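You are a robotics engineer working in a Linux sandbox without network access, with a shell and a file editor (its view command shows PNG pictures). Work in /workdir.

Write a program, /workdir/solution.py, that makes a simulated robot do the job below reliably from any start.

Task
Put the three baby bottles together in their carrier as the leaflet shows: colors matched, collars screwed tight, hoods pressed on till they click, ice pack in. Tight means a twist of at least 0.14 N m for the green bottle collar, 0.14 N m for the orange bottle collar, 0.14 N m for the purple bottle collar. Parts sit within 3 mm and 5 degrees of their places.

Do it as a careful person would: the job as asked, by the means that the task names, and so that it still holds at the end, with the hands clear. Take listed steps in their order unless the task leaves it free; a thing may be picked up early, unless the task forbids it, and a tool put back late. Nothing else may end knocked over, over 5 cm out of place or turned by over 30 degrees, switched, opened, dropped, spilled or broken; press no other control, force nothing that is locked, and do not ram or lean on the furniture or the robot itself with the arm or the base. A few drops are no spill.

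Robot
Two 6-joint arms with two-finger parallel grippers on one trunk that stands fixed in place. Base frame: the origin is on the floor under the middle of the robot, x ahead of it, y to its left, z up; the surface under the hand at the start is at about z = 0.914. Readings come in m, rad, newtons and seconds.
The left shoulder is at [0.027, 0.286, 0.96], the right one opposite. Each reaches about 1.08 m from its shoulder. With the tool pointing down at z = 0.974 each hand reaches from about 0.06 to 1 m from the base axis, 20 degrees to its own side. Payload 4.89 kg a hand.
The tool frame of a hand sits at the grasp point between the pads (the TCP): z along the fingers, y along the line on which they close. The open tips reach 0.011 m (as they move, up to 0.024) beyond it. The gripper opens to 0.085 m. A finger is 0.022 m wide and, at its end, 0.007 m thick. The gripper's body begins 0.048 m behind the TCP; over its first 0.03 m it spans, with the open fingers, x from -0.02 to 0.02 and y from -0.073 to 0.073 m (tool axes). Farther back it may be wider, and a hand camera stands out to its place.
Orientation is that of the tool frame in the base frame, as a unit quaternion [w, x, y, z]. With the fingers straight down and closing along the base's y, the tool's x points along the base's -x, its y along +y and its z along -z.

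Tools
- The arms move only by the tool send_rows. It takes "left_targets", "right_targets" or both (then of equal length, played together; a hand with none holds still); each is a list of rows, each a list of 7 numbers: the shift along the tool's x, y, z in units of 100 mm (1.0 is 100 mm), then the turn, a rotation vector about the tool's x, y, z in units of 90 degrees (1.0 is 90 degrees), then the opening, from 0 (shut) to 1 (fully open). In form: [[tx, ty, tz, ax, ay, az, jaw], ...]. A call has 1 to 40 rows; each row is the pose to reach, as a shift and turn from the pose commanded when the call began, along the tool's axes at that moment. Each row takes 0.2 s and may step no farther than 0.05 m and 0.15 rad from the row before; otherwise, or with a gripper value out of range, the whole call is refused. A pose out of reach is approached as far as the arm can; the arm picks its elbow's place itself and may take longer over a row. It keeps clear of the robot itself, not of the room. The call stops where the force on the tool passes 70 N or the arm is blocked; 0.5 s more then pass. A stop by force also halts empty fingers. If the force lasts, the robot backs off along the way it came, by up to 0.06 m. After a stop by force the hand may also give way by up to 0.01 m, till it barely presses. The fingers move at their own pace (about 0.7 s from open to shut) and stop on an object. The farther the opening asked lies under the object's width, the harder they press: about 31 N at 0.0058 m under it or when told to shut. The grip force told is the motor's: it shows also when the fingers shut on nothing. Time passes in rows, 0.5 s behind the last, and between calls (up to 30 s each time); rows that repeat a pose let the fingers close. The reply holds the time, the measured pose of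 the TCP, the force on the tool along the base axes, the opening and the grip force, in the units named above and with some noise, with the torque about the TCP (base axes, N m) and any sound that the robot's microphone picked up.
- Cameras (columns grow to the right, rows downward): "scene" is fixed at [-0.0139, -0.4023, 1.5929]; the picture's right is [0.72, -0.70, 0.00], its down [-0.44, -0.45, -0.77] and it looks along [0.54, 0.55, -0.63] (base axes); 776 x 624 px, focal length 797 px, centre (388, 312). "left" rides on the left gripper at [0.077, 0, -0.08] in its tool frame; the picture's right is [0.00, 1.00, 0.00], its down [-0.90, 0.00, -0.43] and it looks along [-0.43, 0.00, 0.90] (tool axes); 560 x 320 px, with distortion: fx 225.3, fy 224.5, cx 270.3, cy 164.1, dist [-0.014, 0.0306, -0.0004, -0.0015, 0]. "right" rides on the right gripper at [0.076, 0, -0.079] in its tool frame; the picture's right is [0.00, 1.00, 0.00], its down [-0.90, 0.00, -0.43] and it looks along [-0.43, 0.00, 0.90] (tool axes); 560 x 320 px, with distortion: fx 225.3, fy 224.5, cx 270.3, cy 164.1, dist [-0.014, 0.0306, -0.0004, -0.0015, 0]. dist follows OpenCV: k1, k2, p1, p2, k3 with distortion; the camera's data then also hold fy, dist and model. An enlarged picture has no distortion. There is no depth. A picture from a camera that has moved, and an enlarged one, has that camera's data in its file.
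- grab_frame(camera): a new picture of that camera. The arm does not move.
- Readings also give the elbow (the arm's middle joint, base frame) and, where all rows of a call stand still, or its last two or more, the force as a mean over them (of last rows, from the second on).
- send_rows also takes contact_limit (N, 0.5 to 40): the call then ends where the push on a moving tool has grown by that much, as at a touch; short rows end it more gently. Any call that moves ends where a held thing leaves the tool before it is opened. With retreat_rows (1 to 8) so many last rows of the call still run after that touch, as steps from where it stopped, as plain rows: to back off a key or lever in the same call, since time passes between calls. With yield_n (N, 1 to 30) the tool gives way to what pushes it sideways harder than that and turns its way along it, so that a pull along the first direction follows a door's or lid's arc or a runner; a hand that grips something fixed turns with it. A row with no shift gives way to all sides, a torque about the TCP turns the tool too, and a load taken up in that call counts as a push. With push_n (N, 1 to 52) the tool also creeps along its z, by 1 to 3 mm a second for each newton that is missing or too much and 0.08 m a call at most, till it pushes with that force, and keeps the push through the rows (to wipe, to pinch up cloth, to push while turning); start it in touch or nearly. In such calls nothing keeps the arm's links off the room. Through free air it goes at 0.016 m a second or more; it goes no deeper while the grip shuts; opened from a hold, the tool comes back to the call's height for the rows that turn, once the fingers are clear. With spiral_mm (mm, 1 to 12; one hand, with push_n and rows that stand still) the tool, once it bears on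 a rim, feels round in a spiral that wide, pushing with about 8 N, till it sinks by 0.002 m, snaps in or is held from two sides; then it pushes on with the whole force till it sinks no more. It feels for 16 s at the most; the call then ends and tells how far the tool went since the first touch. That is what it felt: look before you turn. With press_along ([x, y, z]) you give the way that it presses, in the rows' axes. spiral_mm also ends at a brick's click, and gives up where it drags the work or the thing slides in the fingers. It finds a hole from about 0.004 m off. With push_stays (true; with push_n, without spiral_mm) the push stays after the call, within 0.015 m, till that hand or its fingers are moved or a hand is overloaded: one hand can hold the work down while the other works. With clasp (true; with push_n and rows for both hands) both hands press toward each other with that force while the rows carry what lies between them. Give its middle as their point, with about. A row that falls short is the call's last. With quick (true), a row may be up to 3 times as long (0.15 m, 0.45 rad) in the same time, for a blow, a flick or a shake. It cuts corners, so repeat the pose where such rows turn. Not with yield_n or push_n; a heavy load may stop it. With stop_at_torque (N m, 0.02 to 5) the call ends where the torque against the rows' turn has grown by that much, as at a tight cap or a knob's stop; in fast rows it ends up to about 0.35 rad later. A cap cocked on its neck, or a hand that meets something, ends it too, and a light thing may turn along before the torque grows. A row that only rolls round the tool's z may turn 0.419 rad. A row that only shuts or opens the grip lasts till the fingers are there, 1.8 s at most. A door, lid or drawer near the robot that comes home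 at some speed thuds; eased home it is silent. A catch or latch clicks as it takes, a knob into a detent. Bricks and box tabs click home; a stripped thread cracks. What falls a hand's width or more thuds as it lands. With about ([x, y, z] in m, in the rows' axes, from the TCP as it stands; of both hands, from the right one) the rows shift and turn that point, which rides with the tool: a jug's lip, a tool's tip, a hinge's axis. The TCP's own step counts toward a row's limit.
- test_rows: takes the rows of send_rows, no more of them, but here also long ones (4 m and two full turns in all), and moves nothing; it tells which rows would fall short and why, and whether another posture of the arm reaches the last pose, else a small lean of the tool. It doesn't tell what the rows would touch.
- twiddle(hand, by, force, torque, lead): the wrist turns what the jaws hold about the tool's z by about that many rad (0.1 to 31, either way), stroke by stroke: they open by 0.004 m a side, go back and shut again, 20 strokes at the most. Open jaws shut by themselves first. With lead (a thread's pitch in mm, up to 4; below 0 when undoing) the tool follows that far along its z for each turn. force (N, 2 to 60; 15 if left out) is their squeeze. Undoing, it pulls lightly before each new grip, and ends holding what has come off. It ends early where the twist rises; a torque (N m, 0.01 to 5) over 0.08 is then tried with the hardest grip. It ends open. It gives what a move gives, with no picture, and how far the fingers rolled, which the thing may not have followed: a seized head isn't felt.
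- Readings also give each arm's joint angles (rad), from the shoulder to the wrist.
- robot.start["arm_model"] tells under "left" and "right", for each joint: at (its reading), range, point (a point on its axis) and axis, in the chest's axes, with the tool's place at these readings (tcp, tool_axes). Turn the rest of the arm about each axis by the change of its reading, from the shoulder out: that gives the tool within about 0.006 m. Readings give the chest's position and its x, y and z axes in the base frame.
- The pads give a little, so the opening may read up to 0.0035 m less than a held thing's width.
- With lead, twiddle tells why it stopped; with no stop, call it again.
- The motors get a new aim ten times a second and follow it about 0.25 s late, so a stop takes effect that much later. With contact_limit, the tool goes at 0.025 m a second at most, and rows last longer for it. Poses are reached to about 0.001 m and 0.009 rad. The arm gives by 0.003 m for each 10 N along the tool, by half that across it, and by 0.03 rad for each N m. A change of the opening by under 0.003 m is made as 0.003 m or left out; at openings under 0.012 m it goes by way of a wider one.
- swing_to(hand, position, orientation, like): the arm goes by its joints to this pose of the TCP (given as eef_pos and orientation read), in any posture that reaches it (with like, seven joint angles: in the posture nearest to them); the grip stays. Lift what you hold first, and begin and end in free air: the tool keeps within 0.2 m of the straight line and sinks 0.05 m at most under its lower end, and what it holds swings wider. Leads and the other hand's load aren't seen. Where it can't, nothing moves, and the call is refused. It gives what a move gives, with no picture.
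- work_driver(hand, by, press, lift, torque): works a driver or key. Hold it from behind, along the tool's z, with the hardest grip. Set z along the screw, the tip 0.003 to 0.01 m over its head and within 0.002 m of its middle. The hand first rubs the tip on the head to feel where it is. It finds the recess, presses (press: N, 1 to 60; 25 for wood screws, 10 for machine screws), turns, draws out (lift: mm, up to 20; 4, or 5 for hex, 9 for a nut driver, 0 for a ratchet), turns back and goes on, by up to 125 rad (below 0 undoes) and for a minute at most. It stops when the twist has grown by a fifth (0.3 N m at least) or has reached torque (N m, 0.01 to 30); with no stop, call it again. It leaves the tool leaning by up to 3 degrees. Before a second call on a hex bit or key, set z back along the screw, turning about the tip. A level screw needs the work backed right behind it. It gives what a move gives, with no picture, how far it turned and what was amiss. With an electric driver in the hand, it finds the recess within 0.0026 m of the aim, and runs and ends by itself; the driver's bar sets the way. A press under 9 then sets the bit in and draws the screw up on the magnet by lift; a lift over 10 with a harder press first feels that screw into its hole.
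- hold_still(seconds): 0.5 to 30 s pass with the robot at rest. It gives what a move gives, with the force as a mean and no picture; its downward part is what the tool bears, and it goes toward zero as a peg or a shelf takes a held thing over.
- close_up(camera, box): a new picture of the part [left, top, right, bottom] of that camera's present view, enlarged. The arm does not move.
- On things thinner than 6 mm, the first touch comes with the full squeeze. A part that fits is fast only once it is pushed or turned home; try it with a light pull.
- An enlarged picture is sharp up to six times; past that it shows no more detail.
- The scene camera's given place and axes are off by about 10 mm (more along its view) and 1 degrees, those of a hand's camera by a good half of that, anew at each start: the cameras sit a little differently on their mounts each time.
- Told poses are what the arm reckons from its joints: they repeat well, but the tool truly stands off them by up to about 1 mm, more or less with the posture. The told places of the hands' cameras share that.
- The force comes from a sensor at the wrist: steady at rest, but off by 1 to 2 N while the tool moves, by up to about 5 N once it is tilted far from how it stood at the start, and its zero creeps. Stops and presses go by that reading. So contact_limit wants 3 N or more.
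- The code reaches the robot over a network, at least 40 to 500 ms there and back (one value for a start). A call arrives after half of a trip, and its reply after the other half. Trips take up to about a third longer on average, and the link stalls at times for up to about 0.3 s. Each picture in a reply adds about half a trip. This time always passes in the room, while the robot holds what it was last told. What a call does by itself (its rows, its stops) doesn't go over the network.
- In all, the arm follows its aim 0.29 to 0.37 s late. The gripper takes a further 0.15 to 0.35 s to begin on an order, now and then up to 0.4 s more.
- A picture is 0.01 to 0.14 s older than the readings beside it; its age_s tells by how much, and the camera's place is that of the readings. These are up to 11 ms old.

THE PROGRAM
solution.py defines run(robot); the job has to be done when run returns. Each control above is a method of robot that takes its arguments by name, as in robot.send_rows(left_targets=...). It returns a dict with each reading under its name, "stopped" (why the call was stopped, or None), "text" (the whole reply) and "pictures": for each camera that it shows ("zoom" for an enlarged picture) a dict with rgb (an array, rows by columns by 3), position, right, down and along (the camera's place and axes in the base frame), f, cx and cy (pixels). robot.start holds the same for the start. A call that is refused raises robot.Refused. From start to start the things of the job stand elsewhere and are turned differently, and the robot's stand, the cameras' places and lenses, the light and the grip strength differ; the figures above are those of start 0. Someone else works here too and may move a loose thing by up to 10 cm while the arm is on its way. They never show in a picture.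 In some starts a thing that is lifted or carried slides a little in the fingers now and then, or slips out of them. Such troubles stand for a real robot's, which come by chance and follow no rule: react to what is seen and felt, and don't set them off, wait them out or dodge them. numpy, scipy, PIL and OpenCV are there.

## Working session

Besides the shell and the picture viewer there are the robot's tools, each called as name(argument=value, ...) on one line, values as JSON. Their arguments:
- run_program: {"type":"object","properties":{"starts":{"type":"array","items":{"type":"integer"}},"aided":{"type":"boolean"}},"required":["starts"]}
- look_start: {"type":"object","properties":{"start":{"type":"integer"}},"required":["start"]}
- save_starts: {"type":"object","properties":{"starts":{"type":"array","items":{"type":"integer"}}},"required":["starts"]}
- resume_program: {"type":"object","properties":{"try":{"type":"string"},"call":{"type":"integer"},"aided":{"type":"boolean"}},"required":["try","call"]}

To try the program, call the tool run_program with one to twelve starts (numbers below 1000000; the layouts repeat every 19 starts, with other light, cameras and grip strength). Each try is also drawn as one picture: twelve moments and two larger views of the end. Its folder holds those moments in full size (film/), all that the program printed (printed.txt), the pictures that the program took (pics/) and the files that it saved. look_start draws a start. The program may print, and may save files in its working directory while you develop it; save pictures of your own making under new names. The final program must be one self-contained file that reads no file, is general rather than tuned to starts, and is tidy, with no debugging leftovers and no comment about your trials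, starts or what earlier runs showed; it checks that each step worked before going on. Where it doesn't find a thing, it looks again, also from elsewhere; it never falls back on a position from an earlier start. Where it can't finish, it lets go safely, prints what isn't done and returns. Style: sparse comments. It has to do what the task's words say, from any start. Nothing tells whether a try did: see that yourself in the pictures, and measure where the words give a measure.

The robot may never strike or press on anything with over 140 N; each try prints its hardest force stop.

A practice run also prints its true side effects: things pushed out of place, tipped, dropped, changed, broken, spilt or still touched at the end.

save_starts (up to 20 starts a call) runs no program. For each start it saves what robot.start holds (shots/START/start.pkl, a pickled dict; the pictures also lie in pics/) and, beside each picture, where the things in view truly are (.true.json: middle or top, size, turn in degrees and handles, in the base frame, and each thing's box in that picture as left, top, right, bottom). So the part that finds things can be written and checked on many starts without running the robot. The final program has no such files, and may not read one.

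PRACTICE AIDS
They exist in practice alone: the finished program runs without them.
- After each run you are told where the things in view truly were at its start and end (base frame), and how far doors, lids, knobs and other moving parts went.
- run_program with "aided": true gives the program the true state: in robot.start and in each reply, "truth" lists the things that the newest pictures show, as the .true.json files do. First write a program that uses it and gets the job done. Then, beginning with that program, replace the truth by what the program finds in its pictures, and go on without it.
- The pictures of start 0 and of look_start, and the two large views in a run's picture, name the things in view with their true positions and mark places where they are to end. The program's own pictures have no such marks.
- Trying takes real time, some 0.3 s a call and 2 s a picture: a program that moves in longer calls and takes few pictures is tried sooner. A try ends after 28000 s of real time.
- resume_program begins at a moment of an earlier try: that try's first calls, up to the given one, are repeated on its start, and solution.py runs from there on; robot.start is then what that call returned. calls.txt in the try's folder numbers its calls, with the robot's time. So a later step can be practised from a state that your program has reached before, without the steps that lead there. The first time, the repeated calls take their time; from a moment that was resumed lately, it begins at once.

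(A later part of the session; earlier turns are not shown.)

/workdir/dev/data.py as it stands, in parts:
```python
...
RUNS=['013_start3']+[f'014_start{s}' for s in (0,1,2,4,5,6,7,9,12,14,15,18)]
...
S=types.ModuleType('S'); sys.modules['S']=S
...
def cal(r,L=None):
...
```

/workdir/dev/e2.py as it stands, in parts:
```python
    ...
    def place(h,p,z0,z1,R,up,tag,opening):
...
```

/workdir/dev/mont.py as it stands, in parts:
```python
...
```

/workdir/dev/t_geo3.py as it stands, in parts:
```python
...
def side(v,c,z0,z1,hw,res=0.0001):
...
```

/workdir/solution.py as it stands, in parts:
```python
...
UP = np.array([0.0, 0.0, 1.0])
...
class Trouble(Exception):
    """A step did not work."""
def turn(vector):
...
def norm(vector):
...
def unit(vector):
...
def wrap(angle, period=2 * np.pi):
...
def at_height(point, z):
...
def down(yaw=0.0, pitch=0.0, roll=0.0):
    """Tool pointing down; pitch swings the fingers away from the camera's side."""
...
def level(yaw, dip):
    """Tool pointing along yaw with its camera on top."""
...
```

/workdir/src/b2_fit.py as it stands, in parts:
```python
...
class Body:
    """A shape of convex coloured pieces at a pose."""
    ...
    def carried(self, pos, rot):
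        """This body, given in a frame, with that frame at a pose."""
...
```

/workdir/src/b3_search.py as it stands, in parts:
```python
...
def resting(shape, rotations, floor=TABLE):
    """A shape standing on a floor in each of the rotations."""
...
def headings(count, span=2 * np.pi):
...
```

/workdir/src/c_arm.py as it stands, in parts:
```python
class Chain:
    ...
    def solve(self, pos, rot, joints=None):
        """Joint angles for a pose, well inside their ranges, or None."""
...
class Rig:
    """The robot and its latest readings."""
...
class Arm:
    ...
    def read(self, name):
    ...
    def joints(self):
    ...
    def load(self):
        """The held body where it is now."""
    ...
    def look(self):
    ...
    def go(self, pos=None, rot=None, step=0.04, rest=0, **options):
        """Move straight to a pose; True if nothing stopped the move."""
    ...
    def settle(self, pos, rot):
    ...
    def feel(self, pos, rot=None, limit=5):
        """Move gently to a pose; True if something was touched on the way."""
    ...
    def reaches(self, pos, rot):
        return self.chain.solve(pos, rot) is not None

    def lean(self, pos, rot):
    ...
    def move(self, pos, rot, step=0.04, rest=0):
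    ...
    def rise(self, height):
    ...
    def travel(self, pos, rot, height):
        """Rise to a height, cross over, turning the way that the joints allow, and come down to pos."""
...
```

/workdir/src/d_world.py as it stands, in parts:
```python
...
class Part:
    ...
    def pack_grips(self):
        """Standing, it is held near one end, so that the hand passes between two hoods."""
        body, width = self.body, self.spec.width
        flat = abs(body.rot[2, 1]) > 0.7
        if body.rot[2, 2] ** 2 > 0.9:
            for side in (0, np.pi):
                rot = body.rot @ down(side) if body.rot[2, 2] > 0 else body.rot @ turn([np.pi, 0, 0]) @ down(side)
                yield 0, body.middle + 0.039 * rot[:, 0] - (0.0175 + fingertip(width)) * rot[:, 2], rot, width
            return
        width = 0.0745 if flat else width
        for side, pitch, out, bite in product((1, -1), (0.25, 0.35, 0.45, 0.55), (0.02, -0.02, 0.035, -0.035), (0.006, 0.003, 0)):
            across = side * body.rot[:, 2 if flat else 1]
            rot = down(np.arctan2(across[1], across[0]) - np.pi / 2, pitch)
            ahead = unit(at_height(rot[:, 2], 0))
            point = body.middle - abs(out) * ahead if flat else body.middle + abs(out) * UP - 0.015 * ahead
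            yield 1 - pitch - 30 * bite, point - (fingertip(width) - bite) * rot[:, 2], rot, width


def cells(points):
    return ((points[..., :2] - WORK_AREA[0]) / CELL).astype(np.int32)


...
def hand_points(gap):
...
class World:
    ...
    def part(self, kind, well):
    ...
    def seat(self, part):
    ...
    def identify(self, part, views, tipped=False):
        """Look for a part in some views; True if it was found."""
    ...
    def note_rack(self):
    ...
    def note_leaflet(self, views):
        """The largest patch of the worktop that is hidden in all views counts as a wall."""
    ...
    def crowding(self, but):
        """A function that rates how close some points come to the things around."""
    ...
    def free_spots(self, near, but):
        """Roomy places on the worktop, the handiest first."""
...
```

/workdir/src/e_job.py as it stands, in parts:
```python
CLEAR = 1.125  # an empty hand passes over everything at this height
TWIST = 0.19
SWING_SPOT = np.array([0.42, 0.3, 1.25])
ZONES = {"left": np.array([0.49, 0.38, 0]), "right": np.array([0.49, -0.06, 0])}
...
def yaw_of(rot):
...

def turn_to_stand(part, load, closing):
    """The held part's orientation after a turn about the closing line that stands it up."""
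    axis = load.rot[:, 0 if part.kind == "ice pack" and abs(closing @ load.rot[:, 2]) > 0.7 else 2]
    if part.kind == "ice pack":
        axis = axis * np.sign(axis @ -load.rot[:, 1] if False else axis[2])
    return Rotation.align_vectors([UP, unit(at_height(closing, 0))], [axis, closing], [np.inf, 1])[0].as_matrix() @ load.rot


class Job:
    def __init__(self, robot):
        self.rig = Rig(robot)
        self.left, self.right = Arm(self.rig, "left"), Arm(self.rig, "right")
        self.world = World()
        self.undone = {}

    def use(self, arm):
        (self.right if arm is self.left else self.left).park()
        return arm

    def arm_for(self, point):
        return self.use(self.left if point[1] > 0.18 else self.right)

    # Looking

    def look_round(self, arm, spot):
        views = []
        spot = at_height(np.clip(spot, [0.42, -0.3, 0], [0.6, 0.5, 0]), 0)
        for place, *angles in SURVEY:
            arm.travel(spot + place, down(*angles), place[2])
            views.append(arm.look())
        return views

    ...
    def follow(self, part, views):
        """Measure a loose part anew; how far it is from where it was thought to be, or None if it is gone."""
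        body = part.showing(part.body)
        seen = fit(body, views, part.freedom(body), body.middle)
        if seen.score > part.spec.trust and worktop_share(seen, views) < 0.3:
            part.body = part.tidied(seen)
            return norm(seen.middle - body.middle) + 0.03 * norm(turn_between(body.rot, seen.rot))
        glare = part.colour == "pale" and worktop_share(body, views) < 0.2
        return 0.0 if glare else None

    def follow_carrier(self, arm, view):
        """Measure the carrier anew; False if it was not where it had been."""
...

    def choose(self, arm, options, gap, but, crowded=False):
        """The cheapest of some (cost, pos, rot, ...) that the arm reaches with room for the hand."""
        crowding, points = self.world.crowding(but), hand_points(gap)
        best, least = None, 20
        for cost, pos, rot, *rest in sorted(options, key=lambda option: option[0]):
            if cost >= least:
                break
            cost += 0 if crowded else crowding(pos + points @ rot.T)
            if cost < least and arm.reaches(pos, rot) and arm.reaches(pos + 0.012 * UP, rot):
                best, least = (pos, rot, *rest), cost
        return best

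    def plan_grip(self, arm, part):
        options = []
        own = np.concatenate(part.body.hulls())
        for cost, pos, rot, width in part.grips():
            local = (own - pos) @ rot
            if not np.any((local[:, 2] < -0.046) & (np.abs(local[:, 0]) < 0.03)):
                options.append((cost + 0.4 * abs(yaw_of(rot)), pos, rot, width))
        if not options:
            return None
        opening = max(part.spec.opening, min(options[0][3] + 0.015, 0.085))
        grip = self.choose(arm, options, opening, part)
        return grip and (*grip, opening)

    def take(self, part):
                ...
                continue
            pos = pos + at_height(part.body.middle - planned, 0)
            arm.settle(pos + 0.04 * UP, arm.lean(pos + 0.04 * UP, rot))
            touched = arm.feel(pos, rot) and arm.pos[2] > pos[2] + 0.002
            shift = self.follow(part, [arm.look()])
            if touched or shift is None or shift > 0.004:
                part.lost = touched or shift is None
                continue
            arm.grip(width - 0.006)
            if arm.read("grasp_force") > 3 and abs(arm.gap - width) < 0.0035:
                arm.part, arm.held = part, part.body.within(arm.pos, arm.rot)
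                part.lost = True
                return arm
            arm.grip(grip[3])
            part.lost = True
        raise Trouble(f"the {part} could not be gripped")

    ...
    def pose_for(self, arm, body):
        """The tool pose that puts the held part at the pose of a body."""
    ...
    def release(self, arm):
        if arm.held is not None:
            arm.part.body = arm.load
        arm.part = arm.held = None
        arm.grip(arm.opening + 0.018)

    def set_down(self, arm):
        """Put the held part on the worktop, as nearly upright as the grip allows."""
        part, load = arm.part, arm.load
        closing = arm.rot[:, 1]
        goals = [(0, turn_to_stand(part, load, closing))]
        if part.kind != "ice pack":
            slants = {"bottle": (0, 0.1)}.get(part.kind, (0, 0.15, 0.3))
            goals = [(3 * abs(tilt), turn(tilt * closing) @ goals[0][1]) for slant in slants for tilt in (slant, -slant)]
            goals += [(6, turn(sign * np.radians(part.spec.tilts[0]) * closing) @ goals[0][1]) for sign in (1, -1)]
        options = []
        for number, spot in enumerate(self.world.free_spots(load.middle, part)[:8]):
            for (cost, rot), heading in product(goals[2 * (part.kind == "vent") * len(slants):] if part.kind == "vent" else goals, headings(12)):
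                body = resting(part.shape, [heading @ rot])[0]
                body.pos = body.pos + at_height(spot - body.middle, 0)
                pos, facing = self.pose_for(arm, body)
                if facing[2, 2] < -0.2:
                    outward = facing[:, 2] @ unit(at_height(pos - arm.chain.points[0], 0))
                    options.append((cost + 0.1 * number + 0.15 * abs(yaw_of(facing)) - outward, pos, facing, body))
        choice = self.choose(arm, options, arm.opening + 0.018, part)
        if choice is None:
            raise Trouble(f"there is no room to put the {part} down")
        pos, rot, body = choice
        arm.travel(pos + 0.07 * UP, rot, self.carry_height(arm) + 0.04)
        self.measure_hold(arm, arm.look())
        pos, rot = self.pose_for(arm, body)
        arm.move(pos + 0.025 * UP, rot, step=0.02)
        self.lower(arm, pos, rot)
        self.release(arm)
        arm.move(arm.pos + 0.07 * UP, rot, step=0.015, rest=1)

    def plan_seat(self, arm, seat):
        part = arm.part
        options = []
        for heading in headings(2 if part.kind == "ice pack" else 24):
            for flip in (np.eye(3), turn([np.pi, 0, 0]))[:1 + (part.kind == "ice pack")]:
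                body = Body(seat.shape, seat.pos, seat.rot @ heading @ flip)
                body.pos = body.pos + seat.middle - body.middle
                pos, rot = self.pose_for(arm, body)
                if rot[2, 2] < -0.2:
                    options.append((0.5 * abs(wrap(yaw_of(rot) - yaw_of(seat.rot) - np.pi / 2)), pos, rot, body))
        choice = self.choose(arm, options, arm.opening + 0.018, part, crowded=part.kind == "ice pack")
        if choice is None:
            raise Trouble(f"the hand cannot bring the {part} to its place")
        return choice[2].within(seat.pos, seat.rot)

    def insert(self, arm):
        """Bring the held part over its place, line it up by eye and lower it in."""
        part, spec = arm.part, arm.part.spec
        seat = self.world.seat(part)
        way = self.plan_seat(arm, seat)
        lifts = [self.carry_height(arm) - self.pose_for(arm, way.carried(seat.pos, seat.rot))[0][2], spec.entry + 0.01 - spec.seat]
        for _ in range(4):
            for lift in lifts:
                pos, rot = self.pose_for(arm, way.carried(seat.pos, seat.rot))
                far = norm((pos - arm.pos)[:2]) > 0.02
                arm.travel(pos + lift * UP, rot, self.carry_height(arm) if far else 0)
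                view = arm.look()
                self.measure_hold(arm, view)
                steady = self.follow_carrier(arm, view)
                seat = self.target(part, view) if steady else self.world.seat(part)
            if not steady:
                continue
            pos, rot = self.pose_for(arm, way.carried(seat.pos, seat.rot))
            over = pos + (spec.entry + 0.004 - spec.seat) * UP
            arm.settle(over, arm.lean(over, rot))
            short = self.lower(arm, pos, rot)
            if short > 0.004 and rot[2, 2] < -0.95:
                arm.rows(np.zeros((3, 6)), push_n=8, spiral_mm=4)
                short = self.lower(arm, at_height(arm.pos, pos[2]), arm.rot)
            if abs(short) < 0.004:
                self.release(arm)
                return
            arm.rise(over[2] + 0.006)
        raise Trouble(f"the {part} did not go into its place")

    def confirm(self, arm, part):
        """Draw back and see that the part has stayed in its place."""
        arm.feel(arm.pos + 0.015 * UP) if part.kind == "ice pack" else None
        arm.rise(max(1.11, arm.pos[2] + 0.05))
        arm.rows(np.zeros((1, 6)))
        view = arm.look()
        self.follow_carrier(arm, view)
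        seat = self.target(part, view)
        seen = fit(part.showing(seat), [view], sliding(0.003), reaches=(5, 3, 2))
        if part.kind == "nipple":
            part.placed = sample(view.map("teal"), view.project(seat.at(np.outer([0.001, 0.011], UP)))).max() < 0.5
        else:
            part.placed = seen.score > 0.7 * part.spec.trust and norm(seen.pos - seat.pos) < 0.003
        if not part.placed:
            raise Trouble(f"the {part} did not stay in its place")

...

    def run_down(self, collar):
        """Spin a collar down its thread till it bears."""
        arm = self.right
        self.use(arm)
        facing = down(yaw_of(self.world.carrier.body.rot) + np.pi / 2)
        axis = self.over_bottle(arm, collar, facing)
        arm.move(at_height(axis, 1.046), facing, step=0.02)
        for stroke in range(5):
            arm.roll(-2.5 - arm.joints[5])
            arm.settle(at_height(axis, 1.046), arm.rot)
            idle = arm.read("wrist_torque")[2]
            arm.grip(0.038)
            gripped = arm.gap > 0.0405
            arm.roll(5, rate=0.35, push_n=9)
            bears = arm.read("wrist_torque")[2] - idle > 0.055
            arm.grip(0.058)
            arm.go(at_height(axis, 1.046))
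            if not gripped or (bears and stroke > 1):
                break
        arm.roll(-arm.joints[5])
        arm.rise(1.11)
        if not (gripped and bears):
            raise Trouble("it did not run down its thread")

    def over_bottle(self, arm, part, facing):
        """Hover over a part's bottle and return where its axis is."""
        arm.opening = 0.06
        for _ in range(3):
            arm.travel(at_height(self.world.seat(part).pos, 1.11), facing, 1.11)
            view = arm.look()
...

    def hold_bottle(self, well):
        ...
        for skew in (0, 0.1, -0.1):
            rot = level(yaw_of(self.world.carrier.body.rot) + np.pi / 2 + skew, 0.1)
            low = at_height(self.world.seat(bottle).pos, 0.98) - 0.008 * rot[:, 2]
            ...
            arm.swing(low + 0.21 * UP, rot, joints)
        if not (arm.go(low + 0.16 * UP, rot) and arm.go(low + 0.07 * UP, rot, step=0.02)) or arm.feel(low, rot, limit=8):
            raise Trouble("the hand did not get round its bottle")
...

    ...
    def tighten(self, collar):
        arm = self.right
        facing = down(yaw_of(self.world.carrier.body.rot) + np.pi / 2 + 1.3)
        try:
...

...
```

```bash
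cd /workdir; python - <<'E'
s=open('/workdir/src/e_job.py').read()
a=s.index("def turn_to_stand"); b=s.index("class Job:")
s=s[:a]+s[b:]
a=s.index("        part, load = arm.part, arm.load\n"); b=s.index("        choice = self.choose(arm, options, arm.opening + 0.018, part)\n")
s=s[:a]+'''        part = arm.part
        spots = self.world.free_spots(arm.load.middle, part)[:8]
        options = []
        for cost, top in part.stances(arm.held.rot[1]):
            stance = Rotation.align_vectors([UP], [top])[0].as_matrix()
            for rest, (rank, spot) in product(resting(part.shape, [heading @ stance for heading in headings(12)]), enumerate(spots)):
                body = Body(part.shape, rest.pos + at_height(spot - rest.middle, 0), rest.rot)
                pos, rot = self.pose_for(arm, body)
                outward = rot[:, 2] @ unit(at_height(pos - arm.chain.points[0], 0))
                if rot[2, 2] < -0.2:
                    options.append((cost + 0.1 * rank + 0.15 * abs(yaw_of(rot)) - outward, pos, rot, body))
'''+s[b:]
s=s.replace('''    def choose(self, arm, options, gap, but, crowded=False):''','''    def choose(self, arm, options, gaps, but, crowded=False):''')
s=s.replace("self.world.crowding(but), hand_points(gap)","self.world.crowding(but), np.concatenate([hand_points(gap) for gap in gaps])")
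s=s.replace("self.choose(arm, options, opening, part)","self.choose(arm, options, (opening, options[0][3]), part)")
s=s.replace("self.choose(arm, options, arm.opening + 0.018, part","self.choose(arm, options, (arm.opening + RELEASE, arm.gap), part").replace("arm.grip(arm.opening + 0.018)","arm.grip(arm.opening + RELEASE)")
s=s.replace("TWIST = 0.19\n","SQUEEZE, RELEASE = 0.006, 0.018\nTWIST = 0.19\n").replace("arm.grip(width - 0.006)","arm.grip(width - SQUEEZE)")
s=s.replace("if seen.score > part.spec.trust and worktop_share","if seen.score > 0.65 * part.spec.trust and worktop_share")
a=s.index("    def confirm("); b=s.index("        self.follow_carrier(arm, view)\n        seat = self.target")
s=s[:a]+'''    def confirm(self, arm, part):
        """Draw back and see that the part has stayed in its place."""
        facing = arm.rot if part.kind == "ice pack" else self.facing()
        height = 1.14 if arm.rot[2, 2] > -0.95 else max(1.11, part.spec.seat + 0.175 * (part.kind == "ice pack"))
        arm.travel(at_height(arm.pos if part.kind == "ice pack" else self.world.seat(part).pos, height), facing, height)
        view = arm.look()
'''+s[b:]
s=s.replace("max(1.11, part.spec.seat + 0.175 * (part.kind == \"ice pack\"))","1.115")
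s=s.replace('''    # Looking
''','''    def facing(self, yaw=0.0):
        """Pointing down, with the camera over the carrier's labels."""
        return down(yaw_of(self.world.carrier.body.rot) + np.pi / 2 + yaw)

    # Looking
''')
s=s.replace("facing = down(yaw_of(self.world.carrier.body.rot) + np.pi / 2)\n","facing = self.facing()\n").replace("facing = down(yaw_of(self.world.carrier.body.rot) + np.pi / 2 + 1.3)","facing = self.facing(1.3)").replace("level(yaw_of(self.world.carrier.body.rot) + np.pi / 2 + skew, 0.1)","level(yaw_of(self.facing(skew)), 0.1)")
s=s.replace("0.5 * abs(wrap(yaw_of(rot) - yaw_of(seat.rot) - np.pi / 2))","0.5 * abs(wrap(yaw_of(rot) - yaw_of(self.facing())))")
a=s.index("    def run_down("); b=s.index("    def over_bottle(")
s=s[:a]+'''    def run_down(self, collar):
        """Spin a collar down its thread till it bears."""
        arm = self.use(self.right)
        grip = at_height(self.over_bottle(arm, collar, self.facing()), 1.046)
        arm.move(grip, self.facing(), step=0.02)
        for stroke in range(4):
            arm.roll(-2.5 - arm.joints[5])
            arm.settle(grip, down(yaw_of(arm.rot)))
            idle = arm.read("wrist_torque")[2]
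            arm.grip(collar.spec.width - SQUEEZE)
            gripped = abs(arm.gap - collar.spec.width) < 0.003
            if gripped:
                arm.roll(5, rate=0.35, push_n=9)
            bears = stroke > 1 and arm.read("wrist_torque")[2] - idle > 0.055
            arm.grip(0.058)
            arm.go(grip)
            if bears or not gripped:
                break
        arm.roll(-arm.joints[5])
        arm.rise(1.11)
        if not gripped:
            raise Trouble("it is not on its bottle")

'''+s[b:]
s=s.replace('''        if not (arm.go(low + 0.16 * UP, rot) and arm.go(low + 0.07 * UP, rot, step=0.02)) or arm.feel(low, rot, limit=8):''','''        if not arm.go(low + 0.16 * UP, rot) or arm.feel(low, rot, limit=8):''')
open('/workdir/src/e_job.py','w').write(s)

s=open('/workdir/src/d_world.py').read()
s=s.replace("(0.02, -0.02, 0.035, -0.035), (0.006, 0.003, 0))","(0.02, 0.035), (0.006, 0.003, 0))").replace("abs(out)","out")
s=s.replace('''

def cells(''','''
    def stances(self, closing):
        """Directions in its own frame that may point up when it is put down, each with a cost."""
        if self.kind == "ice pack":
            axes = [(cost, axis) for cost, axis in ((0, UP), (6, np.eye(3)[0])) if abs(axis @ closing) < 0.5]
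            return [(cost, sign * axis) for cost, axis in axes for sign in (1, -1)]
        slants = {"bottle": (0, 0.1), "vent": ()}.get(self.kind, (0, 0.15, 0.3))
        tilts = [(3 * slant, slant) for slant in slants] + [(6, np.radians(self.spec.tilts[0]))]
        return [(cost, turn(sign * tilt * closing) @ UP) for cost, tilt in tilts for sign in (1, -1)]


def cells(''')
open('/workdir/src/d_world.py','w').write(s)
s=open('/workdir/src/c_arm.py').read()
s=s.replace('''        return self.chain.solve(pos, rot) is not None
''','''        joints = self.chain.solve(pos, rot)
        return joints is not None and np.sin(joints[4]) > 0.3
''')
open('/workdir/src/c_arm.py','w').write(s)
E
cat > dev/wrap.py <<'E'

import pickle, time, traceback, inspect
np.set_printoptions(precision=1, suppress=True, linewidth=200)
LOG, OUT, CALLS = [], [], [0]
def say(rig, *a): OUT.append(f"{rig.now['t']:6.1f} #{CALLS[0]} " + ' '.join(str(x) for x in a))
def where(): return '<'.join([f.function for f in inspect.stack(0)[2:9] if f.function not in ('w', 'look', 'run', 'attempt', 'assemble', '<genexpr>', '_run')][:3])
_call = Rig.call
def call(self, name, **k):
    CALLS[0] += 1
    r = _call(self, name, **k)
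    if 'left_eef_pos' in r:
        ex = [l for l in r['text'].split('\n') if l and not l.startswith(('left_', 'right_', 'chest', 't:', 'left j', 'right j', 'stopped', 'hardest', 'stops so'))]
        if ex or (r['stopped'] and 'changed by as much' not in r['stopped']): say(self, '   !', name, where(), r['stopped'], ex)
    else:
        JOB.truth = r.get('truth', [])
        arm = getattr(JOB, k['camera'])
        LOG.append(dict(tag=where(), n=CALLS[0], cam=k['camera'], pic=r['pictures'][k['camera']], now={a: b for a, b in self.now.items() if a not in ('pictures', 'truth')}, truth=JOB.truth, cal=arm.camera,
                        held=arm.held and (str(arm.part), arm.held.pos, arm.held.rot)))
    return r
Rig.call = call
def err(part, body):
    key = {'bottle': part.well + ' travel', 'vent': 'vent', 'nipple': 'nipple', 'ice pack': 'ice', 'carrier': 'carrier'}.get(part.kind, part.well + ' bottle ' + part.kind)
    c = [t for t in JOB.truth if key in t['name']]
    if not c: return ''
    t = min(c, key=lambda t: norm(body.middle - t['centre']))
    return f"err {(body.middle - t['centre']) * 1e3} true tilt {t['tilt']}"
def after(cls, name, text):
    f = getattr(cls, name)
    def w(self, *a, **k):
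        try: r = f(self, *a, **k)
        except Trouble as e:
            say(JOB.rig, '   TROUBLE in', name, e); raise
        t = text(self, r, *a, **k)
        if t: say(JOB.rig, name, t)
        return r
    setattr(cls, name, w)
def pose(b): return f"{b.middle * 1e3} tilt {np.degrees(b.tilt):.0f} score {b.score:.2f}"
after(World, 'identify', lambda s, r, p, v, tipped=False: (tipped or not r) and f"{p} {r} {r and pose(p.body)} {r and err(p, p.body)}")
after(Job, 'survey', lambda s, r: ' '.join(f"{p.kind[0]}{p.body.score:.2f}" for p in [s.world.carrier] + s.world.parts if not p.lost))
after(Job, 'follow', lambda s, r, p, v: f"{p} shift {r if r is None else round(r * 1e3, 1)} {p.body.score:.2f} {err(p, p.body)}")
after(Job, 'take', lambda s, a, p: f"{p} {a.side} gap {a.gap} {a.read('grasp_force')} yaw {yaw_of(a.rot):.2f} lean {np.degrees(np.arccos(-a.rot[2, 2])):.0f}")
after(Job, 'measure_hold', lambda s, r, a, v: f"{a.held.middle * 1e3} pitch {np.degrees(np.arctan2(a.held.rot[0, 2], -a.held.rot[2, 2])):.1f} {a.hold_score:.2f} {err(a.part, a.load)}")
after(Job, 'follow_carrier', lambda s, r, a, v: (not r or s.world.carrier.body.score < .5) and f"{r} {s.world.carrier.body.score:.2f} {err(s.world.carrier, s.world.carrier.body)}")
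after(Job, 'lower', lambda s, r, a, p, R: f"short {r * 1e3:.1f} yaw {wrap(yaw_of(a.rot) - yaw_of(s.facing())):.2f} F {a.read('ft_force')}")
after(Job, 'confirm', lambda s, r, a, p: f"{p} {err(p, s.world.seat(p))}")
after(Job, 'set_down', lambda s, r, a: f"{a.pos * 1e3} lean {np.degrees(np.arccos(-a.rot[2, 2])):.0f}")
after(Job, 'run_down', lambda s, r, p: f"{p}")
after(Job, 'hold_bottle', lambda s, r, w: f"{w} F {s.left.read('ft_force')}")
after(Job, 'press', lambda s, r, p: f"{p}")
after(Job, 'tighten', lambda s, r, p: f"{p} {TQ}" + str(TQ.clear() or ''))
TQ = []
_roll = Arm.roll
def roll(self, angle, *a, **k):
    r = _roll(self, angle, *a, **k)
    if abs(angle) < .1: TQ.append(float(self.read('wrist_torque')[2]))
    elif 'push_n' in k: say(self.rig, 'stroke', self.pos[2], self.read('wrist_torque')[2])
    return r
Arm.roll = roll
_within = Body.within
def within(self, pos, rot):
    for a in (JOB.left, JOB.right): a.hold_score = self.score
    return _within(self, pos, rot)
Body.within = within
_init = Job.__init__
def init(self, robot):
    global JOB
    JOB = self; self.truth = []; _init(self, robot)
    for c in ('left', 'right', 'scene'):
        if c in robot.start['pictures']: LOG.append(dict(tag='start', n=0, cam=c, pic=robot.start['pictures'][c], now={k: v for k, v in robot.start.items() if k not in ('pictures', 'truth')}, truth=robot.start.get('truth', [])))
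Job.__init__ = init
_run = run
def run(robot):
    t = time.time(); c = time.process_time()
    try: _run(robot)
    except Exception: print(traceback.format_exc()); OUT.append(traceback.format_exc())
    pickle.dump(LOG, open('log.pkl', 'wb')); open('trace.txt', 'w').write('\n'.join(OUT) + '\n')
    print('real', round(time.time() - t), 'cpu', round(time.process_time() - c), 'sim', JOB.rig.now['t'], 'calls', CALLS[0])
E
cat > build.sh <<'E'
#!/bin/sh
cd /workdir; cat src/*.py "$@" > solution.py; python -c "import solution" && rm -rf __pycache__
E
chmod +x build.sh; ./build.sh dev/wrap.py; python -m pyflakes solution.py 2>&1 | head
cat > dev/fake.py <<'E'
"""A kinematic stand-in for the robot, to catch plain coding errors: planner only."""
from data import *
import pickle
def job(r):
    L=load(r); C=cal(r,L); ls=[l for l in L if l['tag'] in('survey','start') and l['cam']!='scene'][:12]; vs=[view(l,C) for l in ls]
    class R: start=pickle.load(open(f'/workdir/shots/{r.split("start")[1]}/start.pkl','rb'))
    J=S.Job(R); W=J.world
    for p in [W.carrier]+W.parts[::-1]: W.identify(p,vs)
    W.note_rack(); W.note_leaflet(vs); return J
def pose(J,arm,pos,rot,gap):
    J.rig.now=dict(J.rig.now); J.rig.now.update({arm.side+'_eef_pos':pos,arm.side+'_orientation':np.roll(S.Rotation.from_matrix(rot).as_quat(),1),arm.side+'_finger_gap':gap})
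if __name__=='__main__':
  for r in RUNS[:int(sys.argv[1])]:
    J=job(r); W=J.world; out=[]; t0=time.time()
    for p in W.parts:
        arm=J.left if p.body.pos[1]>.18 else J.right; g=J.plan_grip(arm,p)
        if g is None: out.append(f'{p}:NONE'); continue
        pos,rot,w,o=g; pose(J,arm,pos,rot,w); arm.opening=w-.006; arm.part=p; arm.held=p.body.within(pos,rot); p.lost=True; seat=W.seat(p)
        way=J.plan_seat(arm,seat); p2,r2=J.pose_for(arm,way.carried(seat.pos,seat.rot)); p.placed=True
        out.append(f"{p.kind[0]}{arm.side[0]}{np.degrees(S.yaw_of(rot)):.0f}{'*' if rot[2,2]>-.999 else ''}/{np.degrees(S.wrap(S.yaw_of(r2)-S.yaw_of(J.facing()))):.0f}"); arm.held=None
    print(r,round(time.time()-t0),*out)
E
cd dev; python fake.py 13
```

```text
python3.13: No module named pyflakesTraceback (most recent call last):
  File "/workdir/dev/fake.py", line 19, in <module>
    way=J.plan_seat(arm,seat); p2,r2=J.pose_for(arm,way.carried(seat.pos,seat.rot)); p.placed=True
  File "src", line 1097, in plan_seat
S.Trouble: the hand cannot bring the green hood to its place
```

```bash
cd /workdir; wc -l src/*.py; cat src/a_head.py src/c_arm.py
```

```text
   54 src/a_head.py
  170 src/b1_view.py
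  174 src/b2_fit.py
   65 src/b3_search.py
  181 src/c_arm.py
  212 src/d_world.py
  481 src/e_job.py
 1337 total
"""Assemble three baby bottles in their carrier and put the ice pack in."""
import re
from dataclasses import dataclass
from itertools import combinations, product

import cv2
import numpy as np
from scipy.optimize import least_squares
from scipy.spatial.transform import Rotation

TABLE = 0.914
UP = np.array([0.0, 0.0, 1.0])
COLOURS = ("green", "orange", "purple")


class Trouble(Exception):
    """A step did not work."""


def turn(vector):
    return Rotation.from_rotvec(vector).as_matrix()


def turn_between(first, second):
    """The rotation vector, in the outer axes, that takes one frame to another."""
    return Rotation.from_matrix(second @ first.T).as_rotvec()


def norm(vector):
    return np.linalg.norm(vector, axis=-1)


def unit(vector):
    return vector / np.maximum(norm(vector), 1e-9)[..., None]


def wrap(angle, period=2 * np.pi):
    return (angle + period / 2) % period - period / 2


def at_height(point, z):
    return np.array([point[0], point[1], z])


def down(yaw=0.0, pitch=0.0, roll=0.0):
    """Tool pointing down; pitch swings the fingers away from the camera's side."""
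    return turn(yaw * UP) @ np.diag([-1.0, 1.0, -1.0]) @ turn([roll, -pitch, 0.0])


def level(yaw, dip):
    """Tool pointing along yaw with its camera on top."""
    return down(yaw + np.pi, dip - np.pi / 2)


class Chain:
    """Kinematics of one arm."""

    USED = [0, 1, 3, 4, 5, 6]

    def __init__(self, start, side):
        model = start["arm_model"][side]
        axes, origin = np.array(start["chest axes"]), np.array(start["chest position"])
        self.home = np.array(model["at"])[self.USED]
        self.limits = np.array(model["range"])[self.USED]
        self.points = np.array(model["point"])[self.USED] @ axes + origin
        self.axes = unit(np.array(model["axis"])[self.USED] @ axes)
        self.tcp = np.array(model["tcp"]) @ axes + origin
        self.tool = Rotation.from_matrix((np.array(model["tool_axes"]) @ axes).T).as_matrix()

    def forward(self, joints):
        rot, shift, points, axes = np.eye(3), np.zeros(3), [], []
        for point, axis, step in zip(self.points, self.axes, turn(self.axes * (joints - self.home)[:, None])):
            points.append(rot @ point + shift)
            axes.append(rot @ axis)
            rot = rot @ step
            shift = points[-1] - rot @ point
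        return rot @ self.tcp + shift, rot @ self.tool, np.array(points), np.array(axes)

    def solve(self, pos, rot, joints=None):
        """Joint angles for a pose, well inside their ranges, or None."""
        joints = np.array(self.home if joints is None else joints, float)
        for _ in range(30):
            at, facing, points, axes = self.forward(joints)
            error = np.r_[pos - at, 0.3 * turn_between(facing, rot)]
            if np.abs(error).max() < 3e-4:
                joints[5] = wrap(joints[5])
                inside = np.all((joints > self.limits[:, 0] + 0.05) & (joints < self.limits[:, 1] - 0.05))
                return joints if inside and joints[2] > 0.25 else None
            jacobian = np.c_[np.cross(axes, at - points), 0.3 * axes].T
            step = jacobian.T @ np.linalg.solve(jacobian @ jacobian.T + 1e-5 * np.eye(6), error)
            joints += step * min(1, 0.5 / np.abs(step).max())
        return None


class Rig:
    """The robot and its latest readings."""

    def __init__(self, robot):
        self.robot = robot
        self.now = robot.start

    def call(self, name, **arguments):
        try:
            reply = getattr(self.robot, name)(**arguments)
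        except self.robot.Refused as refusal:
            raise Trouble(f"{name} was refused: {refusal}")
        if "left_eef_pos" in reply:
            self.now = reply
        return reply


class Arm:
    def __init__(self, rig, side):
        self.rig, self.side = rig, side
        self.sign = 1 if side == "left" else -1
        self.chain = Chain(rig.robot.start, side)
        self.opening = 0.085
        self.camera = np.zeros(6), np.zeros(3)
        self.part = self.held = None

    def read(self, name):
        return np.array(self.rig.now[f"{self.side}_{name}"], float)

    @property
    def pos(self):
        return self.read("eef_pos")

    @property
    def rot(self):
        return Rotation.from_quat(np.roll(self.read("orientation"), -1)).as_matrix()

    @property
    def gap(self):
        return float(self.read("finger_gap"))

    @property
    def joints(self):
        return self.read("joint angles")[Chain.USED]

    @property
    def load(self):
        """The held body where it is now."""
        return self.held.carried(self.pos, self.rot)

    def view(self, picture):
        view = View(picture, self.pos, self.rot, self.gap).adjust(*self.camera)
        view.covers = [] if self.held is None else self.load.hulls()
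        return view

    def look(self):
        return self.view(self.rig.call("grab_frame", camera=self.side)["pictures"][self.side])

    def rows(self, steps, **options):
        """Play steps of (shift in m, turn in rad), given in the tool's axes."""
        jaw = min(1.0, self.opening / 0.085)
        rows = [[*np.divide(step[:3], 0.1), *np.divide(step[3:], np.pi / 2), jaw] for step in steps]
        return self.rig.call("send_rows", **{self.side + "_targets": np.array(rows).tolist()}, **options)

    def go(self, pos=None, rot=None, step=0.04, rest=0, **options):
        """Move straight to a pose; True if nothing stopped the move."""
        pos = self.pos if pos is None else pos
        rot = self.rot if rot is None else rot
        for _ in range(4):
            shift, spin = (pos - self.pos) @ self.rot, turn_between(self.rot, rot) @ self.rot
            count = int(max(1, np.ceil(norm(shift) / step), np.ceil(norm(spin) / 0.14)))
            shares = np.minimum(np.arange(1, count + rest + 1) / count, 1)[:40]
            if self.rows(np.outer(shares, np.r_[shift, spin]), **options)["stopped"]:
                return False
            if shares[-1] == 1:
                break
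        return True

    def settle(self, pos, rot):
        for _ in range(3):
            self.go(pos, rot, step=0.025, rest=1)
            if norm(self.pos - pos) < 0.0005 and norm(turn_between(self.rot, rot)) < 0.005:
                break

    def feel(self, pos, rot=None, limit=5):
        """Move gently to a pose; True if something was touched on the way."""
        return not self.go(pos, rot, step=0.004, contact_limit=limit)

    def grip(self, opening):
        self.opening = opening
        self.rows(np.zeros((2, 6)))

    def roll(self, angle, rate=0.4, **options):
        count = int(np.ceil(abs(angle) / rate))
        return self.rows([[0, 0, 0, 0, 0, angle * (i + 1) / count] for i in range(count)], **options)

    def swing(self, pos, rot, joints):
        self.rig.call("swing_to", hand=self.side, position=pos.tolist(), like=np.insert(joints, 2, 0).tolist(),
                      orientation=np.roll(Rotation.from_matrix(rot).as_quat(), 1).tolist())
        if norm(self.pos - pos) > 0.02:
            raise Trouble("the arm did not get round")

    def reaches(self, pos, rot):
        joints = self.chain.solve(pos, rot)
        return joints is not None and np.sin(joints[4]) > 0.3

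    def lean(self, pos, rot):
        """The orientation, leaned outward as far as it takes to reach pos."""
        axis = np.cross(unit(at_height(pos - self.chain.points[0], 0)), UP)
        for angle in np.arange(0, 0.5, 0.05):
            if self.reaches(pos, turn(angle * axis) @ rot):
                return turn(angle * axis) @ rot
        return rot

    def move(self, pos, rot, step=0.04, rest=0):
        if not self.go(pos, self.lean(pos, rot), step, rest) or norm(self.pos - pos) > 0.02:
            raise Trouble(self.rig.now["stopped"] or "the hand fell short")

    def rise(self, height):
        if self.pos[2] < height - 0.005:
            self.move(at_height(self.pos, height), self.rot, step=0.025)

    def travel(self, pos, rot, height):
        """Rise to a height, cross over, turning the way that the joints allow, and come down to pos."""
        height = max(height, pos[2])
        self.rise(height)
        start, over = self.pos, at_height(pos, height)
        first, last = self.joints, self.chain.solve(over, self.lean(over, rot))
        if last is not None and np.abs(last - first).max() > 1.8:
            for share in (0.25, 0.5, 0.75):
                self.move(start + share * (over - start), self.chain.forward(first + share * (last - first))[1])
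        self.move(over, rot, rest=int(height == pos[2]))
        if height > pos[2]:
            self.move(pos, rot, step=0.025, rest=1)

    def park(self):
        spot = np.array([0.36, 0.43 if self.side == "left" else -0.3, 1.25])
        if norm(self.pos - spot) > 0.02:
            self.travel(spot, down(), spot[2])
```

```bash
cd /workdir; cat src/d_world.py
```

```text
@dataclass(frozen=True)
class Kind:
    width: float  # between the pads
    opening: float  # to pass round it
    tips: tuple  # heights over its foot where the fingertips may end
    entry: float  # height of its foot before it meets anything in the carrier
    seat: float  # height of its foot once it is set in place
    trust: float  # the least score at which it counts as seen
    tilts: tuple  # degrees at which it can lie


KINDS = {
    "bottle": Kind(0.051, 0.075, (0.055, 0.02), 0.950, 0.920, 0.18, (90, 180)),
    "vent": Kind(0.0148, 0.046, (0.0885,), 1.030, 0.945, 0.45, (81,)),
    "nipple": Kind(0.0245, 0.050, (0.004,), 1.044, 1.032, 0.36, (109,)),
    "collar": Kind(0.044, 0.062, (0.001, -0.005), 1.073, 1.025, 0.45, (90, 180)),
    "hood": Kind(0.043, 0.062, (0.003, -0.004), 1.073, 1.0364, 0.45, (90, 112, 180)),
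    "ice pack": Kind(0.0195, 0.038, (0.055,), 1.035, 0.919, 0.4, (90,)),
    "carrier": Kind(0, 0, (), 0, TABLE, 0.4, ()),
}
CARRIER_TOP = 0.950
RACK_FLOOR = 0.928
CELL = 0.002
MARGINS = ((0, 20.0), (2, 2.0), (4, 0.8), (7, 0.3))  # in cells, with the cost of coming closer


@dataclass(eq=False)
class Part:
    kind: str
    colour: str
    well: str = ""
    body: Body = None
    lost: bool = True
    placed: bool = False

    def __post_init__(self):
        self.spec = KINDS[self.kind]
        self.shape = shape_of(self.kind, self.colour)

    def __str__(self):
        return f"{self.well} {self.kind}".strip()

    def showing(self, body):
        """The body without what a rack or a bottle hides of it."""
        hidden = self.kind == "vent" and body.tilt < 0.4
        return Body(self.shape[int(hidden):], body.pos, body.rot)

    def rests(self, tipped):
        if self.kind == "carrier":
            return resting(self.shape, headings(18))
        if self.kind == "ice pack":
            ways = [np.eye(3)] + [turn([np.pi / 2, 0, 0]), turn([0, np.pi / 2, 0])] * tipped
            return resting(self.shape, [heading @ way for way in ways for heading in headings(10, np.pi)])
        bodies = resting(self.shape, [np.eye(3)], RACK_FLOOR if self.kind == "vent" else TABLE)
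        ways = [heading @ turn([0, np.radians(tilt), 0]) for tilt in self.spec.tilts * tipped
                for heading in headings(1 if tilt == 180 else 16)]
        return [self.showing(body) for body in bodies + resting(self.shape, ways)]

    def freedom(self, body):
        turns = self.kind in ("carrier", "ice pack") or 0.2 < body.tilt < 3
        return sliding(0.02, 0.3 * turns)

    def tidied(self, body):
        """The whole body, with a level y axis if it is round."""
        axis = body.rot[:, 2]
        if self.kind in ("carrier", "ice pack"):
            return Body(self.shape, body.pos, body.rot, body.score)
        rot = turn(np.arctan2(axis[1], axis[0]) * UP) @ turn([0, body.tilt, 0])
        return Body(self.shape, body.pos, rot, body.score)

    def grips(self):
        """Ways to hold it: cost, tool pose and width."""
        body, width = self.body, self.spec.width
        if self.kind == "ice pack":
            yield from self.pack_grips()
            return
        pitches = np.radians([0, -10, 10, -20] if body.tilt < 0.1 else np.arange(-170, 21, 5))
        sides = np.arange(24) * np.pi / 12 if abs(np.sin(body.tilt)) < 0.5 else (0, np.pi)
        for side, pitch, tips, bite in product(sides, pitches, self.spec.tips, (0.014, 0.008, 0.004)):
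            rot = body.rot @ down(side, pitch)
            if rot[2, 2] < -0.7 and (pitch or bite == 0.008):
                point = body.at(UP * (tips + bite * abs(np.cos(pitch)) + 0.011 * abs(np.sin(pitch))))
                cost = 3 * abs(pitch) - 30 * bite + (tips != self.spec.tips[0])
                yield cost, point - (fingertip(width) - bite) * rot[:, 2], rot, width

    def pack_grips(self):
        """Standing, it is held near one end, so that the hand passes between two hoods."""
        body, width = self.body, self.spec.width
        flat = abs(body.rot[2, 1]) > 0.7
        if body.rot[2, 2] ** 2 > 0.9:
            for side in (0, np.pi):
                rot = body.rot @ down(side) if body.rot[2, 2] > 0 else body.rot @ turn([np.pi, 0, 0]) @ down(side)
                yield 0, body.middle + 0.039 * rot[:, 0] - (0.0175 + fingertip(width)) * rot[:, 2], rot, width
            return
        width = 0.0745 if flat else width
        for side, pitch, out, bite in product((1, -1), (0.25, 0.35, 0.45, 0.55), (0.02, 0.035), (0.006, 0.003, 0)):
            across = side * body.rot[:, 2 if flat else 1]
            rot = down(np.arctan2(across[1], across[0]) - np.pi / 2, pitch)
            ahead = unit(at_height(rot[:, 2], 0))
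            point = body.middle - out * ahead if flat else body.middle + out * UP - 0.015 * ahead
            yield 1 - pitch - 30 * bite, point - (fingertip(width) - bite) * rot[:, 2], rot, width

    def stances(self, closing):
        """Directions in its own frame that may point up when it is put down, each with a cost."""
        if self.kind == "ice pack":
            axes = [(cost, axis) for cost, axis in ((0, UP), (6, np.eye(3)[0])) if abs(axis @ closing) < 0.5]
            return [(cost, sign * axis) for cost, axis in axes for sign in (1, -1)]
        slants = {"bottle": (0, 0.1), "vent": ()}.get(self.kind, (0, 0.15, 0.3))
        tilts = [(3 * slant, slant) for slant in slants] + [(6, np.radians(self.spec.tilts[0]))]
        return [(cost, turn(sign * tilt * closing) @ UP) for cost, tilt in tilts for sign in (1, -1)]


def cells(points):
    return ((points[..., :2] - WORK_AREA[0]) / CELL).astype(np.int32)


def disc(radius):
    return cv2.getStructuringElement(cv2.MORPH_ELLIPSE, (2 * radius + 1,) * 2)


def hand_points(gap):
    body = np.array([(0.038 * np.cos(a), 0.043 * np.sin(a), z) for a in np.arange(8) * np.pi / 4 for z in (-0.078, -0.3)])
    camera = np.array(list(product((0.03, 0.098), (-0.022, 0.022), (-0.065, -0.105))))
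    pairs = np.array([pair for hull in finger_hulls(gap) + [body, camera] for pair in combinations(hull, 2)])
    return np.linspace(pairs[:, 0], pairs[:, 1], 9).reshape(-1, 3)


class World:
    """What is known of the things on the worktop."""

    def __init__(self):
        self.carrier = Part("carrier", "orange")
        self.parts = [Part(kind, {"vent": "teal", "nipple": "pale"}.get(kind, well), well)
                      for kind in ("bottle", "vent", "nipple", "collar", "hood") for well in COLOURS]
        self.parts.append(Part("ice pack", "blue"))
        self.plane = grid(*WORK_AREA, CELL, TABLE)
        self.rack, self.leaflet = [], []

    def part(self, kind, well):
        return next(part for part in self.parts if (part.kind, part.well) == (kind, well))

    def seat(self, part):
        carrier = self.carrier.body
        spot = [0.078 * (COLOURS.index(part.well) - 1), -0.016] if part.well else [0, 0.0465]
        return Body(part.shape, at_height(carrier.at(np.r_[spot, 0]), part.spec.seat), carrier.rot)

    def bodies(self, but=None):
        return [(part, self.seat(part) if part.placed else part.body) for part in [self.carrier] + self.parts
                if part is not but and (part.placed or not part.lost)]

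    def covers(self):
        return [hull for part in self.parts if part.placed for hull in self.seat(part).hulls()]

    def identify(self, part, views, tipped=False):
        """Look for a part in some views; True if it was found."""
        rests = part.rests(tipped)
        if tipped and part is not self.carrier:
            rests += [Body(rest.shape, rest.pos + (CARRIER_TOP - TABLE) * UP, rest.rot) for rest in rests]
        for body in search(rests, part.colour, views, part.freedom, 40 if tipped else 14):
            taken = any(other.colour == part.colour and norm(known.middle - body.middle) < 0.02
                        for other, known in self.bodies(but=part))
            if body.score > part.spec.trust and not taken:
                part.body, part.lost = part.tidied(body), False
                return True
        return False

    def note_rack(self):
        feet = [part.body.pos for part in self.parts if part.kind == "vent" and not part.lost and part.body.tilt < 0.4]
        if len(feet) > 1:
            first, last = max(combinations(feet, 2), key=lambda pair: norm(pair[0] - pair[1]))
            heading = turn(np.arctan2(*(last - first)[1::-1]) * UP)
            self.rack = Body([block("pale", (-90, 90), (-27, 27), (0, 100))], at_height((first + last) / 2, TABLE), heading).hulls()

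    def note_leaflet(self, views):
        """The largest patch of the worktop that is hidden in all views counts as a wall."""
        seen = [view.sees(self.plane) for view in views]
        bare = [mask & (sample(view.map("worktop"), view.project(self.plane)) > 0.5) for view, mask in zip(views, seen)]
        known = cv2.dilate(self.relief(), disc(14)) > 0
        hidden = cv2.morphologyEx((np.any(seen, 0) & ~np.any(bare, 0) & ~known).astype(np.uint8), cv2.MORPH_OPEN, disc(3))
        count, labels, stats, _ = cv2.connectedComponentsWithStats(cv2.morphologyEx(hidden, cv2.MORPH_CLOSE, disc(5)))
        if count > 1:
            self.leaflet = [self.plane[labels == 1 + np.argmax(stats[1:, cv2.CC_STAT_AREA])] + 0.24 * UP]

    def relief(self, but=None):
        """How high things stand over each cell of the worktop."""
        heights = np.zeros(self.plane.shape[:2], np.float32)
        hulls = [hull for _, body in self.bodies(but) for hull in body.hulls()] + self.rack + self.leaflet
        for hull in sorted(hulls, key=lambda hull: hull[:, 2].max()):
            cv2.fillConvexPoly(heights, cv2.convexHull(cells(hull)), float(hull[:, 2].max()))
        return heights

    def crowding(self, but):
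        """A function that rates how close some points come to the things around."""
        relief = self.relief(but)
        reliefs = [(cv2.dilate(relief, disc(margin)), cost) for margin, cost in MARGINS]

        def cost_of(points):
            if points[:, 2].min() < TABLE + 0.0003:
                return np.inf
            column, row = np.clip(cells(points), 0, np.array(relief.shape[::-1]) - 1).T
            return next((cost for heights, cost in reliefs if np.any(heights[row, column] > points[:, 2])), 0.0)
        return cost_of

    def free_spots(self, near, but):
        """Roomy places on the worktop, the handiest first."""
        room = cv2.distanceTransform((self.relief(but) == 0).astype(np.uint8), cv2.DIST_L2, 5)[::15, ::15] * CELL
        spots = self.plane[::15, ::15]
        cost = norm(spots - near) - 6 * np.minimum(room, 0.085)
        roomy = (room > 0.045) & np.all(np.abs(spots - [0.52, 0.1, TABLE]) < [0.135, 0.41, 1], -1)
        return spots[roomy][np.argsort(cost[roomy])]
```

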